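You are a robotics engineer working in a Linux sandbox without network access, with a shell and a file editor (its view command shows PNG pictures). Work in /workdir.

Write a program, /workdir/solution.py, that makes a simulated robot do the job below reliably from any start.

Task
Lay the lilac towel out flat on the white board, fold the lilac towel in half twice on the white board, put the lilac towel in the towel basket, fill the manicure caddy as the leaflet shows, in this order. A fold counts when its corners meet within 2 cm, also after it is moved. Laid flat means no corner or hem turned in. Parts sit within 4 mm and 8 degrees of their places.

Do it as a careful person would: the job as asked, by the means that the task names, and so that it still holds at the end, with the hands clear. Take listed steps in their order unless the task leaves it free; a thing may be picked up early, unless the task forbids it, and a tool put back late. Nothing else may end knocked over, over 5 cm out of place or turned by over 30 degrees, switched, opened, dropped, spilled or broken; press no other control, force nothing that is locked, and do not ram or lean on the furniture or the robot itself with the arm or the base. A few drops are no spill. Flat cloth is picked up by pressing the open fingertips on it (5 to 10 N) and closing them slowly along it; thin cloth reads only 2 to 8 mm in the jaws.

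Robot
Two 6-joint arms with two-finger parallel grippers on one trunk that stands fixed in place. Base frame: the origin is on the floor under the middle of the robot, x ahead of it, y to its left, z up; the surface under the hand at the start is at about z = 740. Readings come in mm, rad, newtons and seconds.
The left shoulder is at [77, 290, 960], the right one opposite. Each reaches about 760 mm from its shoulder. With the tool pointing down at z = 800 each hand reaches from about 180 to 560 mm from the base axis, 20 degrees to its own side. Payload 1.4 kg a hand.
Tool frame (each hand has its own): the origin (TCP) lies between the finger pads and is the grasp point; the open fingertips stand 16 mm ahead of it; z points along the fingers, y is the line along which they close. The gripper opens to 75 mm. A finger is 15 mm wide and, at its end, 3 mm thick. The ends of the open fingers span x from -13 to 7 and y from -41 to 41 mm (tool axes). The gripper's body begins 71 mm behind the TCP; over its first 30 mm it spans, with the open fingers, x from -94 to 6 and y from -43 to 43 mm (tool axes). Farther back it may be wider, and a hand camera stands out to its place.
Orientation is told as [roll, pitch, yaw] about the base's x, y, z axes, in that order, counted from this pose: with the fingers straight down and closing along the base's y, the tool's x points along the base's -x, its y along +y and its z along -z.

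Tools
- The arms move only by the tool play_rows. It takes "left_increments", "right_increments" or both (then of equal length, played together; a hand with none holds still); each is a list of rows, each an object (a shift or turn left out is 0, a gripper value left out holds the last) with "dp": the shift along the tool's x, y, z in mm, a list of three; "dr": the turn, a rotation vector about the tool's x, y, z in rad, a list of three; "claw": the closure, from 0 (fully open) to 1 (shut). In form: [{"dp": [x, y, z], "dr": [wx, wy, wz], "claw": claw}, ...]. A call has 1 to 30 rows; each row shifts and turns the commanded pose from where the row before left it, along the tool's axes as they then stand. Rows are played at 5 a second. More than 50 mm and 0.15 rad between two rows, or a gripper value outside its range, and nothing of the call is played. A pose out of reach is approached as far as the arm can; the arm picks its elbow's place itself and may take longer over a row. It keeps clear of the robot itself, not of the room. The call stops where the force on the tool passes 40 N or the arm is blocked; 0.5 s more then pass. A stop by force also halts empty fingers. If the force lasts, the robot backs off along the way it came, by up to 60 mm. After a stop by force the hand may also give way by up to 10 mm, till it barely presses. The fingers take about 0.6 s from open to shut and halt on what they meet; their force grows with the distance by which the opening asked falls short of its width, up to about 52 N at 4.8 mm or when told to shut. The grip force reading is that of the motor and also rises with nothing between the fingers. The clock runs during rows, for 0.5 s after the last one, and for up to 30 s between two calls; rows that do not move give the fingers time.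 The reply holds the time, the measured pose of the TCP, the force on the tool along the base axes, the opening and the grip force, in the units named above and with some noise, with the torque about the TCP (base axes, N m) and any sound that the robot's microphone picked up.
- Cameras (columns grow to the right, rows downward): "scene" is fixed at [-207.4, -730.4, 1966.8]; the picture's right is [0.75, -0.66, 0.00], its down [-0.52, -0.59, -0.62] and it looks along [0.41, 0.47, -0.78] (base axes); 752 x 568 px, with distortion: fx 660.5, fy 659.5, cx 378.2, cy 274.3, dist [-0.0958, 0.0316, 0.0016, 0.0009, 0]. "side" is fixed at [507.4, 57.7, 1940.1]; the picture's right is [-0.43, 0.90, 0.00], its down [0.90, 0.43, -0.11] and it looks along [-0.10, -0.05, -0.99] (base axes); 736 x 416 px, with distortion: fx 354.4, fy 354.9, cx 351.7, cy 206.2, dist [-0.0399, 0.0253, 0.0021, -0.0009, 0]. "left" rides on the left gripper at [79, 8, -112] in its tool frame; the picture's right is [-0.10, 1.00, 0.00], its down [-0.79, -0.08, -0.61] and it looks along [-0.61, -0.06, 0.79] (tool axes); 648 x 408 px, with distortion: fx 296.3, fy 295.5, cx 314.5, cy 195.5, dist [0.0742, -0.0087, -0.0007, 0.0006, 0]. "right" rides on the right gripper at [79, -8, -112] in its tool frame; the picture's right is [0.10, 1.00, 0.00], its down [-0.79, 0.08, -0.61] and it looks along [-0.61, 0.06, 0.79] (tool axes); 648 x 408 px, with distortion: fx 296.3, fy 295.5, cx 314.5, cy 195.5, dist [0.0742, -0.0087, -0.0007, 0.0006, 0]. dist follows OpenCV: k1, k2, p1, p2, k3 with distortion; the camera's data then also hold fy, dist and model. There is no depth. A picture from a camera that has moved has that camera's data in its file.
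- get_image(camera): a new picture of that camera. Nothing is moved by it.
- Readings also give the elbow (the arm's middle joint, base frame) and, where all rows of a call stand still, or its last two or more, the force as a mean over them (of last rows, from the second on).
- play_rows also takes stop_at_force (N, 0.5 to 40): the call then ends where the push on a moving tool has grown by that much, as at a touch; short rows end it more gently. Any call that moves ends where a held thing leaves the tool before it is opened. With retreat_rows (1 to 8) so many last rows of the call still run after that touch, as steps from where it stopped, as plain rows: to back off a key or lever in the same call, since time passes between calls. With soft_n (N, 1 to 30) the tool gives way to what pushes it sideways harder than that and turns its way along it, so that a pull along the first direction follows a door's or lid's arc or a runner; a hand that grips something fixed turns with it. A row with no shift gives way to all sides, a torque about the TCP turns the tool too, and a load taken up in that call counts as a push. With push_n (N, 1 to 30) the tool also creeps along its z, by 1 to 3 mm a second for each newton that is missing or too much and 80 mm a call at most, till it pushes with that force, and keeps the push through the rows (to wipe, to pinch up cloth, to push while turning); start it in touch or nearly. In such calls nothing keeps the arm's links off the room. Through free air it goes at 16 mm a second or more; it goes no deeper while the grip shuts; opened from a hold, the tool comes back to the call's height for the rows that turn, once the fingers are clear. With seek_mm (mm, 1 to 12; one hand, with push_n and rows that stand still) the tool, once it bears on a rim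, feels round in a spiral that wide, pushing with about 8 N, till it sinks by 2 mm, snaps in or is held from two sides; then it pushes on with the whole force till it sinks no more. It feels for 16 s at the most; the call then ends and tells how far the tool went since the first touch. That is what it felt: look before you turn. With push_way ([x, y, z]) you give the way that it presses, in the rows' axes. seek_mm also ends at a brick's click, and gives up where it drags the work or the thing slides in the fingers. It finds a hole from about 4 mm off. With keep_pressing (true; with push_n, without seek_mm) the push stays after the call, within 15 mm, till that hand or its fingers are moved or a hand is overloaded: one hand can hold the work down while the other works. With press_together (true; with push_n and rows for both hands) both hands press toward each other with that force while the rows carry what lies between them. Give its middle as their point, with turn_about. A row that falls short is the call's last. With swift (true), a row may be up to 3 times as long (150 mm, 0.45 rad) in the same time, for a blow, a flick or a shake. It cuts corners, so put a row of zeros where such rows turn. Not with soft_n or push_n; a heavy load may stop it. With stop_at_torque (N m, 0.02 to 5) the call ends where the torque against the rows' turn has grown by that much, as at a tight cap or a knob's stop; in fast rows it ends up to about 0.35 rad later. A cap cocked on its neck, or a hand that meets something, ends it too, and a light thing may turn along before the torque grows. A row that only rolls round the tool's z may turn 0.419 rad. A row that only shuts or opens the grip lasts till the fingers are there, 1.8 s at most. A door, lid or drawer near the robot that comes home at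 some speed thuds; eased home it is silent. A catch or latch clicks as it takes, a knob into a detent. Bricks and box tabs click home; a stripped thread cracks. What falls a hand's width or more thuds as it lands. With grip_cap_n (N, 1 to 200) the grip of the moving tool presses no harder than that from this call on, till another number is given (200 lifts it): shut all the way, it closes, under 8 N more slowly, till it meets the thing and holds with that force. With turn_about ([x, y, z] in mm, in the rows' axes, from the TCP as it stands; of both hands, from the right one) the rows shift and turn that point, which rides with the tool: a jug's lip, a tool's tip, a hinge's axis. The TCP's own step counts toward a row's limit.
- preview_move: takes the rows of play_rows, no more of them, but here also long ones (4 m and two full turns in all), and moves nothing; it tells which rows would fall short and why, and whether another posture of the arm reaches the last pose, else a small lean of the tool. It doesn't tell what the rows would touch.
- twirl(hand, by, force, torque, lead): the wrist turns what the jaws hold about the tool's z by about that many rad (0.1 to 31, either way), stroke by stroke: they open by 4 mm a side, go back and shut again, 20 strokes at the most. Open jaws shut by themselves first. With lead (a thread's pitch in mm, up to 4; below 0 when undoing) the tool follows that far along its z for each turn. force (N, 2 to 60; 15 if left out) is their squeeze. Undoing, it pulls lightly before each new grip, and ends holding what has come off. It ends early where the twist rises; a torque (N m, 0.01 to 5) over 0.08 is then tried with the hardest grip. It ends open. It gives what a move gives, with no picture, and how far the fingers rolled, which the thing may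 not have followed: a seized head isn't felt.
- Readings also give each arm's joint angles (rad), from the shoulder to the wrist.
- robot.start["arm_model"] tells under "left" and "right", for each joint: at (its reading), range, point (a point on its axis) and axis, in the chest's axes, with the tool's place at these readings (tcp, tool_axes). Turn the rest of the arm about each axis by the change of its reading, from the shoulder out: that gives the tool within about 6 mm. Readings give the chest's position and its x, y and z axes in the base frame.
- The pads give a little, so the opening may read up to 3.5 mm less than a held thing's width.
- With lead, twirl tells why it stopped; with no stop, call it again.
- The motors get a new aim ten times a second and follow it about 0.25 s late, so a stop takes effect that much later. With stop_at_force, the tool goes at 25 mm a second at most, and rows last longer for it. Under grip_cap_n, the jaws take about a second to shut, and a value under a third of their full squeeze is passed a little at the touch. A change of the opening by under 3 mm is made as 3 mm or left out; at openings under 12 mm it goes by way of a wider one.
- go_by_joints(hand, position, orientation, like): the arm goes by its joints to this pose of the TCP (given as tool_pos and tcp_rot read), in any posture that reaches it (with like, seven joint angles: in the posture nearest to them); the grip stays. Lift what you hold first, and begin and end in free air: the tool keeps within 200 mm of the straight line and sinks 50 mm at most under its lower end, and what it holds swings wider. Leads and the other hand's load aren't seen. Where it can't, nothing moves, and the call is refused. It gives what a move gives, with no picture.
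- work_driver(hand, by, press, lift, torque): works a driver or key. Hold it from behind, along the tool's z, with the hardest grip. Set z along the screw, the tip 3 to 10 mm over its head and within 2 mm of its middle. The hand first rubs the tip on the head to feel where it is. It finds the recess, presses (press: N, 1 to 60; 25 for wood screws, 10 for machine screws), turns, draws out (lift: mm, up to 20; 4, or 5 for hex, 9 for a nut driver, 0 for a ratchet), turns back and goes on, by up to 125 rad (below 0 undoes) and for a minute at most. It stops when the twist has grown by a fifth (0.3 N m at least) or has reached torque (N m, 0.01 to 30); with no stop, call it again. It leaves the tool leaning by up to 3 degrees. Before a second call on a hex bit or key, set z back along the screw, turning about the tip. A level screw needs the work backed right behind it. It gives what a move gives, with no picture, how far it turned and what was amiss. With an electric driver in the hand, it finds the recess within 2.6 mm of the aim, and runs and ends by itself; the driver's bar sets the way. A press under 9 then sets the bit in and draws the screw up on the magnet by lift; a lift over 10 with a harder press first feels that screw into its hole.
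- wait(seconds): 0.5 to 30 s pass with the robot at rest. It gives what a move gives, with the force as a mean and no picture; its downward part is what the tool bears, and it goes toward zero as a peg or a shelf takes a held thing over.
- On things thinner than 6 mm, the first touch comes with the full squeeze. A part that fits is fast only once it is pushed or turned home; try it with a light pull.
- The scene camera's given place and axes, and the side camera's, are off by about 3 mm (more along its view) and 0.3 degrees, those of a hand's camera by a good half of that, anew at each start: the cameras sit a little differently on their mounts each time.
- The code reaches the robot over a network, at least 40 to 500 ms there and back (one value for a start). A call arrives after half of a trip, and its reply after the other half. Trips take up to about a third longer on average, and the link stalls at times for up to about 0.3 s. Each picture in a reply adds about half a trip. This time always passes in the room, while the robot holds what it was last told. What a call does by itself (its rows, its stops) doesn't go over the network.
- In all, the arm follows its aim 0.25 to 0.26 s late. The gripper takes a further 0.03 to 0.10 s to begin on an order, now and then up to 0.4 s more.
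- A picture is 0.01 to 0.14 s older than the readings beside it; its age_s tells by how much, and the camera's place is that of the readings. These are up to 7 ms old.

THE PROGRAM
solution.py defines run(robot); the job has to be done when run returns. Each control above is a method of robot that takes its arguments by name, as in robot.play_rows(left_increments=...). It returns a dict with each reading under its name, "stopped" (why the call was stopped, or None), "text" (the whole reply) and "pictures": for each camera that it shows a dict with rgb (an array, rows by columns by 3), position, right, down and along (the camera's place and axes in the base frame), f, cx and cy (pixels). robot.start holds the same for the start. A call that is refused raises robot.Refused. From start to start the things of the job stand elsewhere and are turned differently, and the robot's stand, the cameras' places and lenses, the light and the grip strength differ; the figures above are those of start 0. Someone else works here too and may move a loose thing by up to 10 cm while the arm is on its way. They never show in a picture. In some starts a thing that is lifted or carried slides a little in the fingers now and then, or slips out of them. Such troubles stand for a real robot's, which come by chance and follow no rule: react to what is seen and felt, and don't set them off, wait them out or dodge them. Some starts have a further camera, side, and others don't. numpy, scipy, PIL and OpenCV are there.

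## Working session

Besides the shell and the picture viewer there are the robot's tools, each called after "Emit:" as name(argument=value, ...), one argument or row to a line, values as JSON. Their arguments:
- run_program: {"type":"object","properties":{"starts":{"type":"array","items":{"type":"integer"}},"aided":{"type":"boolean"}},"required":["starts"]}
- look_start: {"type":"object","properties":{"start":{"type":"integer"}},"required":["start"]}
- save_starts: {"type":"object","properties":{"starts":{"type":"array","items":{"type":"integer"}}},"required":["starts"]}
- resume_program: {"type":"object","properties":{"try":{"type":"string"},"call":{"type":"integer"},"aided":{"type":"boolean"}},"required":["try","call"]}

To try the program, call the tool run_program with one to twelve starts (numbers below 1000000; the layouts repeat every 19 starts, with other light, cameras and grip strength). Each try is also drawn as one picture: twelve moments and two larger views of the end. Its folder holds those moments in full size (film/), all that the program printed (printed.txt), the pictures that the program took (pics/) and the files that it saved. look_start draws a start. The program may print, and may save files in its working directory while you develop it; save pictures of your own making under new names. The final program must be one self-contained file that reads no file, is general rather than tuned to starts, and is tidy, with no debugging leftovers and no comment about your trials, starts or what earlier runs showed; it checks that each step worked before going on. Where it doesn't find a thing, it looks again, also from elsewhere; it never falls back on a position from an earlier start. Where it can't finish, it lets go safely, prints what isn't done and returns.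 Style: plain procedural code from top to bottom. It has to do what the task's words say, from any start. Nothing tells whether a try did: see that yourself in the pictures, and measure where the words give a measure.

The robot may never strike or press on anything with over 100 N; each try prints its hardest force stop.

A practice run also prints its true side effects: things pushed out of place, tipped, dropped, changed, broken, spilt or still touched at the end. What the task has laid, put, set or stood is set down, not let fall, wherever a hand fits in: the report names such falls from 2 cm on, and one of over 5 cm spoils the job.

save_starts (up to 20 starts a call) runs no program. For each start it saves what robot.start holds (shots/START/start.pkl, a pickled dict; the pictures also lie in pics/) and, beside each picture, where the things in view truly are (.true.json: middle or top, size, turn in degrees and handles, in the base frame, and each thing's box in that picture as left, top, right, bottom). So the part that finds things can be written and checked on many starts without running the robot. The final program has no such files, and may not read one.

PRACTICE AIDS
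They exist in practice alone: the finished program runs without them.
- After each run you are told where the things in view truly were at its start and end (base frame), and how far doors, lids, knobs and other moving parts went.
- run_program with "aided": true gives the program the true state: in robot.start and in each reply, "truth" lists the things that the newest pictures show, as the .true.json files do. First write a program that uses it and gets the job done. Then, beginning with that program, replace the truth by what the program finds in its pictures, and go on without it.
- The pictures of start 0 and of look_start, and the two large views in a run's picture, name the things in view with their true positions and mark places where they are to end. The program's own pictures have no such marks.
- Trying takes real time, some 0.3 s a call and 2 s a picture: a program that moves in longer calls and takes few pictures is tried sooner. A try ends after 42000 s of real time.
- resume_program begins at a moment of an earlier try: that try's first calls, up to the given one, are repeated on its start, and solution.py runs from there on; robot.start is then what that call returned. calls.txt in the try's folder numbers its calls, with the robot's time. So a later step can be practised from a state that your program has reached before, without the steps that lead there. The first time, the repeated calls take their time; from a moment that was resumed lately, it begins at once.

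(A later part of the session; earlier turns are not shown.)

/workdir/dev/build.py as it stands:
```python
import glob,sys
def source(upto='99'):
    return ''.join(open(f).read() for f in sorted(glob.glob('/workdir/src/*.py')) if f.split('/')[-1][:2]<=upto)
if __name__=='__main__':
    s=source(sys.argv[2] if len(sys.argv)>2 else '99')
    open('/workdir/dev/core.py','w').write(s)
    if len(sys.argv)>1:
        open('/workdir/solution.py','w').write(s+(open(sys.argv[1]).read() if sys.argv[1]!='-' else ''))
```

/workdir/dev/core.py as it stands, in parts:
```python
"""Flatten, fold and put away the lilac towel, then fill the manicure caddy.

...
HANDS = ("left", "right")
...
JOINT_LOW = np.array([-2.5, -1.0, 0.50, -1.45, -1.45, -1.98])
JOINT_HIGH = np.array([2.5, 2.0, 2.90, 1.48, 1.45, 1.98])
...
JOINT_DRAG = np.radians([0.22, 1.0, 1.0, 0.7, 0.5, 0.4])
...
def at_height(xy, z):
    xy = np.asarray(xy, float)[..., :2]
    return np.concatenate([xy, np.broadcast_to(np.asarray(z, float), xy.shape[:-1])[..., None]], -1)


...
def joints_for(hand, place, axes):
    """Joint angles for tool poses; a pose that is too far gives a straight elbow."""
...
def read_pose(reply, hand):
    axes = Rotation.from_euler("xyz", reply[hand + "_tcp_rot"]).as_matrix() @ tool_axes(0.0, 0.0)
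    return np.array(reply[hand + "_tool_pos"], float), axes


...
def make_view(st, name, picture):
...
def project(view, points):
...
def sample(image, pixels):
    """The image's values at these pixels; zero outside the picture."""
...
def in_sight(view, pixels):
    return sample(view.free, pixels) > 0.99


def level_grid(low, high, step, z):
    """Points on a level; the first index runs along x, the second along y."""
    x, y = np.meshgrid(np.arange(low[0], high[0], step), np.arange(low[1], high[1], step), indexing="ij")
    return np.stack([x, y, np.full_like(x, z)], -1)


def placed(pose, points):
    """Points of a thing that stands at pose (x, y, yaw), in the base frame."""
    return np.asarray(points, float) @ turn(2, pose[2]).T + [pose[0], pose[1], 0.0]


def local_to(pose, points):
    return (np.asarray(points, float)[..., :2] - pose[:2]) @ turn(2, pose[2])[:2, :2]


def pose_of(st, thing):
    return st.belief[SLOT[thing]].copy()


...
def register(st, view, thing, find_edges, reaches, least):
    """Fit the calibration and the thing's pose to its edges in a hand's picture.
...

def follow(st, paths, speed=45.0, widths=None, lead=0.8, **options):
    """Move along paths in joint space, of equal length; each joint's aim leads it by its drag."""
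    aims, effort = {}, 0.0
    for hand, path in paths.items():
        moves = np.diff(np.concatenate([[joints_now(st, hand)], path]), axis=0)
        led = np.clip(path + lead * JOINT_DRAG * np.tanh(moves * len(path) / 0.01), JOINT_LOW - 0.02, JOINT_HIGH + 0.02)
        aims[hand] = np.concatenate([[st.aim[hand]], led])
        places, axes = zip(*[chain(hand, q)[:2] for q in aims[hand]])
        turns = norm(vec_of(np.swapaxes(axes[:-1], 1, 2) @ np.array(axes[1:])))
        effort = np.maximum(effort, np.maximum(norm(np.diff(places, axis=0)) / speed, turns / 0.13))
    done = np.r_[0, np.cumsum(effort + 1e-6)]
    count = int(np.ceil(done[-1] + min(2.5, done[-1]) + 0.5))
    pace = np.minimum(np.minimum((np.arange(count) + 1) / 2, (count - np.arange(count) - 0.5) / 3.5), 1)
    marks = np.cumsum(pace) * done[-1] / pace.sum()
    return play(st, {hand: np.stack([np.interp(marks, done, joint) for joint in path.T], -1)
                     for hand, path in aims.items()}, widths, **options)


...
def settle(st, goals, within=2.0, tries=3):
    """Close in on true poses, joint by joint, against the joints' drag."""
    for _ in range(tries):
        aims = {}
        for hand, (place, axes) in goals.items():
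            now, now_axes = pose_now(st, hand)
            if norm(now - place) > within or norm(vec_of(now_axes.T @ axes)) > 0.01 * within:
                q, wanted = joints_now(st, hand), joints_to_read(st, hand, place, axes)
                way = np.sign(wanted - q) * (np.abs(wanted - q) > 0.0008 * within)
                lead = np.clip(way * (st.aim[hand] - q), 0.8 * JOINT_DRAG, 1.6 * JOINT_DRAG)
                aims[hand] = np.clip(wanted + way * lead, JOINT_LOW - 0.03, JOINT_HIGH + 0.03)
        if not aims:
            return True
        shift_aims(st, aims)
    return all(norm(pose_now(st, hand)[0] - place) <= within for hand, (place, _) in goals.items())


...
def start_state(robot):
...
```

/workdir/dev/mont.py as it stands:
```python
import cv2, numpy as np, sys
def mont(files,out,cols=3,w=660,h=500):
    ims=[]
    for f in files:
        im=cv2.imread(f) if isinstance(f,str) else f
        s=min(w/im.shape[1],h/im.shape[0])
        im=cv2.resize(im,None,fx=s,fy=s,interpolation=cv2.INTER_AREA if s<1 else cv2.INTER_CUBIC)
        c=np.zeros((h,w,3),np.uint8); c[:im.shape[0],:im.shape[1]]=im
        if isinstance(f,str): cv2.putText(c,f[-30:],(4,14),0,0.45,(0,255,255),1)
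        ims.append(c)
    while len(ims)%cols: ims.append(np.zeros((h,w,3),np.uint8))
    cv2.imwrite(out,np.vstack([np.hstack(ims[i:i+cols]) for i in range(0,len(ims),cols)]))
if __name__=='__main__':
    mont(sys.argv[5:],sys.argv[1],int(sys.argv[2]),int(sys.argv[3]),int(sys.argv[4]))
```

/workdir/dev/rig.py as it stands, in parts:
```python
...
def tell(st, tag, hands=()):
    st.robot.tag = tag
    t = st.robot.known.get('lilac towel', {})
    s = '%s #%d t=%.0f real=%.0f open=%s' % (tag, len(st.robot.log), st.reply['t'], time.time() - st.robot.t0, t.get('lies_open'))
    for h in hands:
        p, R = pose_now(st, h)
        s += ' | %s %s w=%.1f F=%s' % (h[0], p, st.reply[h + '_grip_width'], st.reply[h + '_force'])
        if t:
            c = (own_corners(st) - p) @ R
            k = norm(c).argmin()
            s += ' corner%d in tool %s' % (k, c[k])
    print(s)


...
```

View /workdir/v/m1.png

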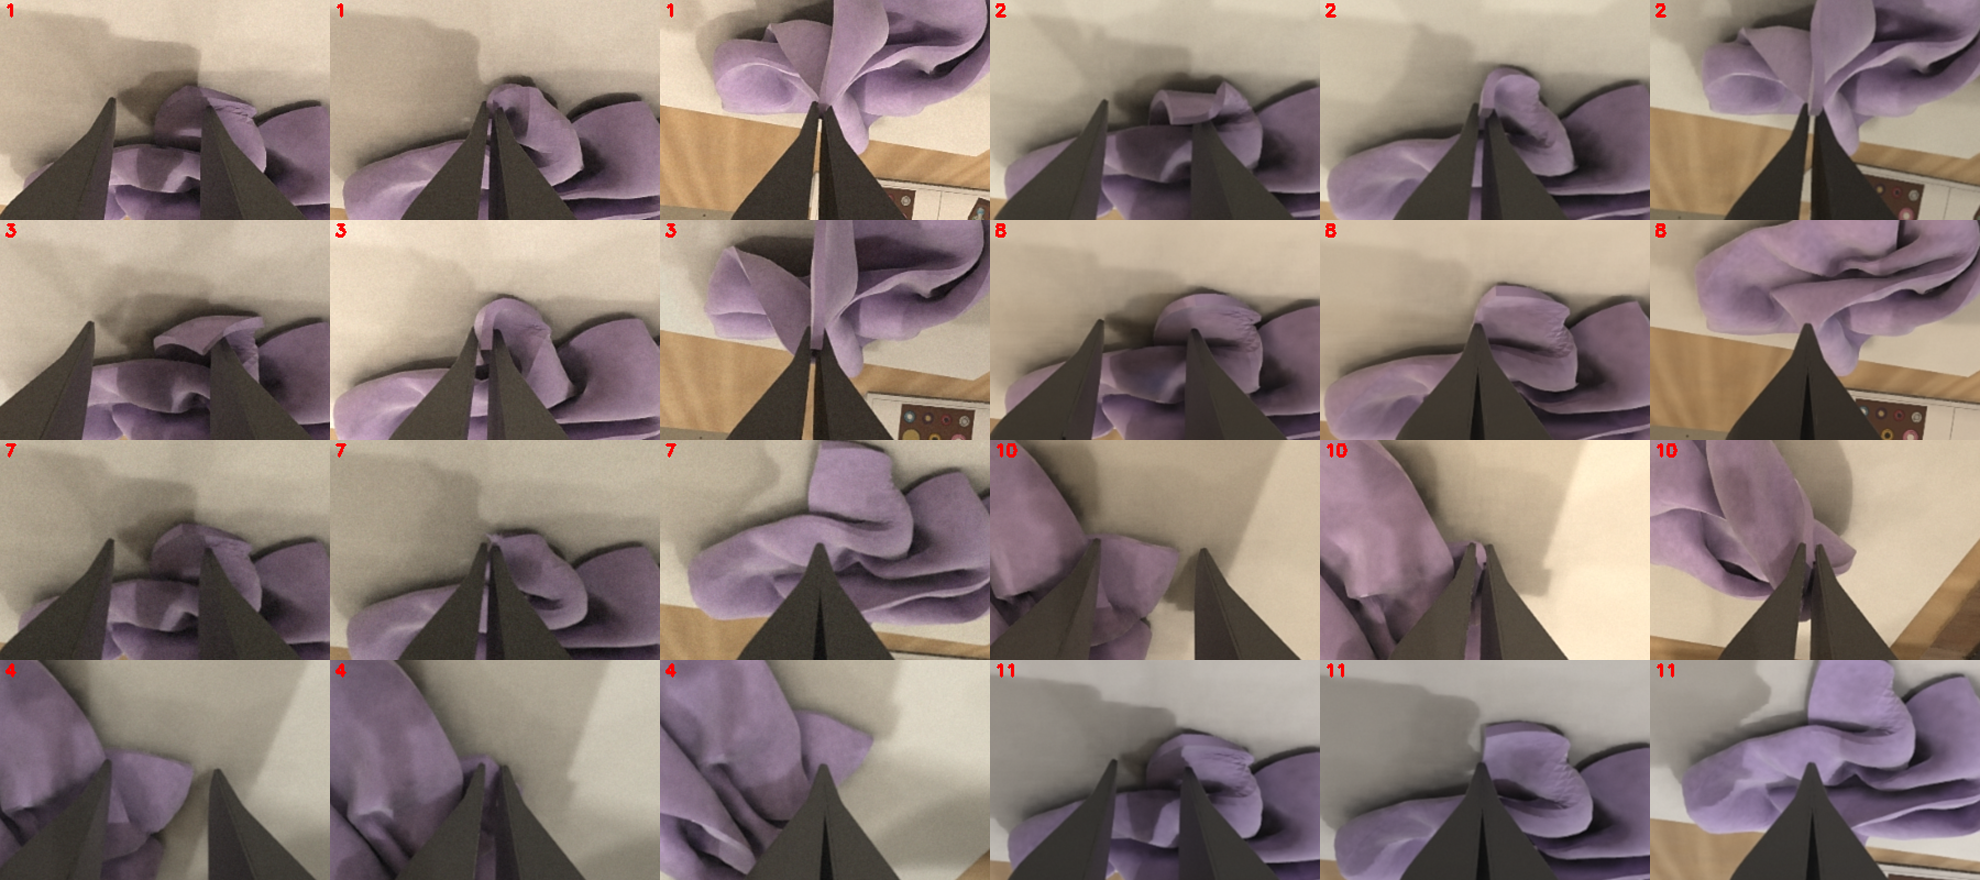

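```bash
cd /workdir; cat > dev/drag.py <<'E'
import sys,pickle,glob; sys.path.insert(0,'/workdir/dev')
from core import *
np.set_printoptions(precision=2,suppress=True,linewidth=200)
allr=[]
for k in range(12):
    L=pickle.load(open(f'runs/005_start{k}/log.pkl','rb')); prev=None
    for l in L:
        if l['call']!='play_rows': continue
        if l['tag'] not in ('','surveyed'): break
        h='right'; q=joints_for(h,*read_pose(l['r'],h)); a=l['aim'][h]
        if prev is not None and 'right_increments' in l['kw']:
            n=len(l['kw']['right_increments'])
            if k in (1,8): print(k,n,'da',np.degrees(a-prev[1]),'dq',np.degrees(q-prev[0]),'a-q',np.degrees(a-q))
            allr.append((k,n,np.degrees(q-prev[0]),np.degrees(a-q)))
        prev=(q,a)
for name,sel in (('small',lambda n:n<=3),('mid',lambda n:3<n<=9),('big',lambda n:n>9)):
    print(name)
    for j in range(6):
        for sg in (1,-1):
            v=[sg*r[3][j] for r in allr if sel(r[1]) and sg*r[2][j]>0.12]
            if v: print('  j',j,sg,len(v),np.percentile(v,[10,50,90]),end='')
        v=[abs(r[3][j]) for r in allr if sel(r[1]) and abs(r[2][j])<0.04]
        print('  stuck up to',np.max(v) if v else None)
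E
python3 dev/drag.py
```

```text
1 13 da [ 46.49 -11.92 -18.    12.98  35.25 -24.45] dq [ 46.14 -12.24 -16.85  11.45  34.53 -24.64] a-q [ 0.49 -0.07 -0.64  0.56  0.53 -0.04]
1 13 da [-46.91  13.27  18.22 -13.02 -34.99  24.44] dq [-45.96  12.98  16.91 -11.77 -33.67  24.02] a-q [-0.46  0.22  0.67 -0.68 -0.79  0.38]
1 11 da [ 46.92  32.81  -2.05 -41.01  14.65  33.49] dq [ 46.32  32.34  -1.38 -40.48  13.69  33.84] a-q [ 0.14  0.69 -0.   -1.21  0.17  0.03]
1 7 da [  0.09   9.24   7.1  -14.82  -0.43  -0.1 ] dq [  0.08   9.13   6.79 -15.21  -0.14   0.11] a-q [ 0.16  0.8   0.31 -0.83 -0.11 -0.18]
1 3 da [ 0.12 -0.8  -1.6  -0.27  0.1  -0.29] dq [ 0.06 -0.07 -1.   -0.46  0.05 -0.31] a-q [ 0.21  0.07 -0.29 -0.63 -0.06 -0.16]
1 3 da [-0.18  0.8   1.6   1.39  0.    0.64] dq [-0.04  0.38  1.2   0.46  0.07  0.23] a-q [ 0.07  0.49  0.11  0.3  -0.13  0.25]
1 3 da [ 0.18 -1.6  -1.6  -1.12 -0.4  -0.64] dq [ 0.07 -0.41 -0.36 -0.61 -0.34 -0.17] a-q [ 0.18 -0.69 -1.12 -0.21 -0.19 -0.22]
1 8 da [-0.18  4.3   1.96 -3.45  0.54  0.37] dq [-0.05  2.25  0.78 -2.86  0.08  0.09] a-q [ 0.06  1.35  0.05 -0.8   0.26  0.06]
8 11 da [ 32.95  10.95 -23.98  -4.    18.04 -25.07] dq [ 32.12  10.04 -23.03  -4.03  17.24 -25.13] a-q [ 0.49  0.32 -0.57 -0.64  0.53 -0.66]
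8 11 da [-32.77 -10.9   24.06   4.96 -18.28  26.39] dq [-31.89  -9.98  23.03   3.73 -17.19  25.48] a-q [-0.39 -0.61  0.47  0.58 -0.56  0.25]
8 14 da [ 50.38  64.2  -52.42 -21.02  16.14  37.01] dq [ 49.78  62.9  -52.04 -19.44  15.33  37.02] a-q [ 0.21  0.69  0.08 -1.    0.24  0.24]
8 7 da [ -0.04   5.03   8.17 -11.84  -0.22   0.01] dq [  0.1    4.53   8.16 -12.43  -0.02   0.05] a-q [ 0.07  1.19  0.08 -0.41  0.04  0.2 ]
8 3 da [-0.04  0.39 -1.6   1.12 -0.01  0.23] dq [-0.04  0.46 -0.45  0.16  0.03  0.26] a-q [ 0.07  1.12 -1.06  0.54 -0.    0.16]
8 3 da [ 0.   -1.19 -0.26 -0.56  0.   -0.64] dq [ 0.02  0.24 -1.09  0.47 -0.05 -0.33] a-q [ 0.05 -0.31 -0.23 -0.48  0.05 -0.14]
8 3 da [ 0.   -0.8   1.86 -0.56  0.    0.64] dq [-0.05 -0.27  1.79 -0.82 -0.01  0.38] a-q [ 0.1  -0.84 -0.16 -0.22  0.06  0.12]
8 7 da [ 0.03  3.27 -0.06 -2.57  0.03 -0.43] dq [ 0.09  1.19 -0.07 -2.55  0.02 -0.21] a-q [ 0.04  1.24 -0.15 -0.24  0.07 -0.1 ]
small
  j 0 1 8 [0.06 0.15 0.31]  j 0 -1 2 [-0.12 -0.07 -0.01]  stuck up to 0.07884795656666425
  j 1 1 6 [0.09 0.58 0.9 ]  j 1 -1 9 [0.78 0.86 1.07]  stuck up to 0.9902858932807375
  j 2 1 12 [-0.16  0.2   0.47]  j 2 -1 18 [0.12 0.58 0.98]  stuck up to 0.019019428220569803
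  j 3 1 16 [-0.17  0.33  0.76]  j 3 -1 15 [0.22 0.34 0.66]  stuck up to None
  j 4 1 9 [0.14 0.35 0.45]  j 4 -1 8 [-0.1   0.24  0.46]  stuck up to 0.6273225605846688
  j 5 1 9 [0.05 0.2  0.43]  j 5 -1 8 [0.14 0.19 0.42]  stuck up to 0.5171786030062778
mid
  j 0 1 8 [-0.03  0.2   0.33]  j 0 -1 2 [-0.17 -0.06  0.05]  stuck up to 0.09102262337674841
  j 1 1 24 [0.6  1.06 1.38]  stuck up to None
  j 2 1 23 [0.17 0.6  0.86]  stuck up to None
  j 3 -1 24 [0.32 0.82 1.26]  stuck up to None
  j 4 1 2 [0.07 0.15 0.23]  j 4 -1 6 [-0.01  0.15  0.3 ]  stuck up to 0.3946584988314562
  j 5 1 8 [0.05 0.25 0.6 ]  j 5 -1 2 [-0.07  0.    0.08]  stuck up to 0.20343251679262997
big
  j 0 1 24 [0.05 0.21 0.49]  j 0 -1 12 [0.22 0.33 0.45]  stuck up to None
  j 1 1 24 [0.28 0.51 0.82]  j 1 -1 12 [0.28 0.46 0.6 ]  stuck up to None
  j 2 1 13 [0.37 0.47 0.6 ]  j 2 -1 23 [0.03 0.57 0.88]  stuck up to None
  j 3 1 12 [0.47 0.57 0.75]  j 3 -1 24 [0.4  0.66 0.93]  stuck up to None
  j 4 1 22 [0.21 0.52 0.74]  j 4 -1 14 [0.32 0.54 0.7 ]  stuck up to None
  j 5 1 22 [0.04 0.35 0.56]  j 5 -1 14 [0.04 0.41 0.66]  stuck up to None
```

```bash
cd /workdir; sed -i 's/^JOINT_DRAG = .*/JOINT_DRAG = np.radians([0.2, 0.85, 0.5, 0.6, 0.4, 0.3])/' src/20_kin.py
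python3 - <<'E'
s=open('/workdir/src/40_move.py').read()
s=s.replace("def follow(st, paths, speed=45.0, widths=None, lead=0.8, **options):","def follow(st, paths, speed=45.0, widths=None, **options):").replace("path + lead * JOINT_DRAG","path + JOINT_DRAG")
s=s.replace("""                lead = np.clip(way * (st.aim[hand] - q), 0.8 * JOINT_DRAG, 1.6 * JOINT_DRAG)
                aims[hand] = np.clip(wanted + way * lead, JOINT_LOW - 0.03, JOINT_HIGH + 0.03)""","""                lead = np.clip(way * (st.aim[hand] - q), 0.6 * JOINT_DRAG, 1.6 * JOINT_DRAG)
                aims[hand] = np.clip(q + 0.8 * (wanted - q) + way * lead, JOINT_LOW - 0.03, JOINT_HIGH + 0.03)""")
open('/workdir/src/40_move.py','w').write(s)
E
cat > dev/load.py <<'E'
# rebuild views from a try's log
import sys,pickle,glob,json,os; sys.path.insert(0,'/workdir/dev')
from core import *
from mont import mont
np.set_printoptions(precision=1,suppress=True,linewidth=200)
class Try:
    def __init__(s,d):
        s.d=d; s.L=pickle.load(open(d+'/log.pkl','rb')); k=int(d.rstrip('/').split('_start')[-1]); s.k=k
        pics={c:s.picture('%s/pics/000_%s.png'%(d,c)) for c in ('left','right','scene','side') if os.path.exists('%s/pics/000_%s.png'%(d,c))}
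        if os.path.exists(d+'/start.pkl'): start=pickle.load(open(d+'/start.pkl','rb'))
        else: start=pickle.load(open(f'/workdir/shots/{k}/start.pkl','rb'))
        s.start=start; s.st=start_state(SimpleNamespace(start=start))
        files=sorted(glob.glob(d+'/pics/*.png'),key=lambda f:int(os.path.basename(f).split('_')[0])); files=[f for f in files if not os.path.basename(f).startswith('000')]
        s.shots=[i for i,l in enumerate(s.L) if l['call']=='get_image']
        s.file=dict(zip(s.shots,files))
    def picture(s,f):
        p=json.load(open(f[:-4]+'.json')); p['rgb']=cv2.imread(f)[:,:,::-1].copy(); return p
    def view(s,i):
        """view of log entry i, with the calibration as it was after that picture"""
        l=s.L[i]; st=s.st; nxt=s.L[min(i+1,len(s.L)-1)]
        st.reply=[e['r'] for e in s.L[:i] if 't' in e['r']][-1] if any('t' in e['r'] for e in s.L[:i]) else s.start
        st.belief=nxt['belief'].copy(); st.seen_at=dict(nxt['seen_at']); st.doubt=l['doubt'].astype(float); st.aim=dict(l['aim'])
        c=l['kw']['camera']; p=dict(l['r']['pictures'][c]); p['rgb']=cv2.imread(s.file[i])[:,:,::-1].copy()
        v=make_view(st,c,p)
        if i==len(s.L)-1 and c in HANDS: v=register(st,v,'board',board_edges,(28,12,5,3),40) or v
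        return v
    def mine(s,i,p):
        b=s.L[i]['truth']['white board']; p=np.asarray(p,float)
        return placed(pose_of(s.st,'board'),at_height(local_to(np.array([*b['centre'][:2],np.radians(b['yaw']+90)]),p),p[...,2]))
    def corners(s,i): return s.mine(i,s.L[i]['truth']['lilac towel']['own_corners'])
def ortho(v,B,z=748,step=1.0,half=(240,280)):
    g=level_grid(B[:2]-half,B[:2]+half,step,z); px=project(v,g)
    im=sample(v.rgb,px)[...,::-1]*(0.5+0.5*in_sight(v,px))[...,None]
    return np.ascontiguousarray(im[::-1,::-1]).astype(np.uint8), (lambda p: np.stack([g[-1,-1,1]-np.asarray(p)[...,1],g[-1,-1,0]-np.asarray(p)[...,0]],-1)/step)
E
python3 dev/build.py; cat > dev/t11.py <<'E'
from load import *
ims=[]
for k in range(12):
    T=Try(f'/workdir/runs/005_start{k}'); i=T.shots[-1]; v=T.view(i); B=pose_of(T.st,'board')
    g=placed(B,level_grid((-175,-215),(175,215),2,748)); c=sample(v.soft,project(v,g))
    m=np.log(c[...,0]*c[...,2]/c[...,1]**2); t=m>0.17
    print(k,'board',np.median(c[~t],0),np.percentile(m[~t],[1,50,95]).round(2).tolist(),'towel',np.median(c[t],0),np.percentile(m[t],[5,50,99]).round(2).tolist(),'area',t.sum()*4, t.sum()*4/T.L[i]['truth']['lilac towel']['lies_open'])
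    if k in (1,2,3,5,9,10):
        im,to=ortho(v,B)
        for n,p in enumerate(T.corners(i)): u=tuple(np.int32(to(p))); cv2.circle(im,u,4,(0,200,0),1); cv2.putText(im,str(n),u,0,0.6,(0,120,0),2)
        ims.append(im)
mont(ims,'/workdir/v/m1.png',3,560,480)
E
python3 dev/t11.py
```

```text
0 board [204.9 190.7 174.2] [nan, nan, nan] towel [151.4 126.7 145.8] [0.22, 0.33, 0.45] area 34156 110180.64516129032
1 board [222.2 204.6 181.7] [nan, nan, nan] towel [185.2 152.7 175.5] [0.26, 0.33, 0.38] area 39496 101271.79487179487
2 board [208.9 198.5 176.5] [-0.08, -0.06, -0.03] towel [160.1 136.1 155.9] [0.21, 0.3, 0.38] area 37936 105377.77777777778
3 board [228.2 212.3 191.6] [nan, nan, nan] towel [191.6 160.8 182.6] [0.23, 0.31, 0.4] area 39000 100000.0
4 board [206.2 199.  182.1] [-0.08, -0.05, -0.02] towel [140.5 121.3 140.3] [0.21, 0.3, 0.4] area 34972 109287.5
5 board [256.9 233.2 201.9] [nan, nan, nan] towel [221.8 178.2 198.1] [0.25, 0.32, 0.36] area 38376 100989.47368421052
6 board [237.5 217.5 194.9] [nan, nan, nan] towel [180.6 148.7 167.1] [0.23, 0.33, 0.44] area 33964 109561.29032258065
7 board [211.5 198.8 175.8] [-0.09, -0.06, -0.02] towel [160.7 136.9 154.1] [0.2, 0.29, 0.41] area 34764 108637.5
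8 board [217.4 199.  174.7] [-0.06, -0.05, -0.01] towel [165.8 135.9 149.7] [0.21, 0.3, 0.41] area 34752 112103.22580645162
9 board [221.1 208.4 187.9] [nan, nan, nan] towel [189.8 161.  182.4] [0.21, 0.3, 0.34] area 50132 104441.66666666667
10 board [204.4 186.7 161.5] [nan, nan, nan] towel [161.8 132.6 146.5] [0.24, 0.31, 0.36] area 48656 97312.0
11 board [207.9 202.1 194.3] [-0.03, -0.01, 0.01] towel [142.4 124.  153.4] [0.23, 0.34, 0.45] area 35736 111675.0/workdir/dev/t11.py:6: RuntimeWarning: invalid value encountered in divide
  m=np.log(c[...,0]*c[...,2]/c[...,1]**2); t=m>0.17
```

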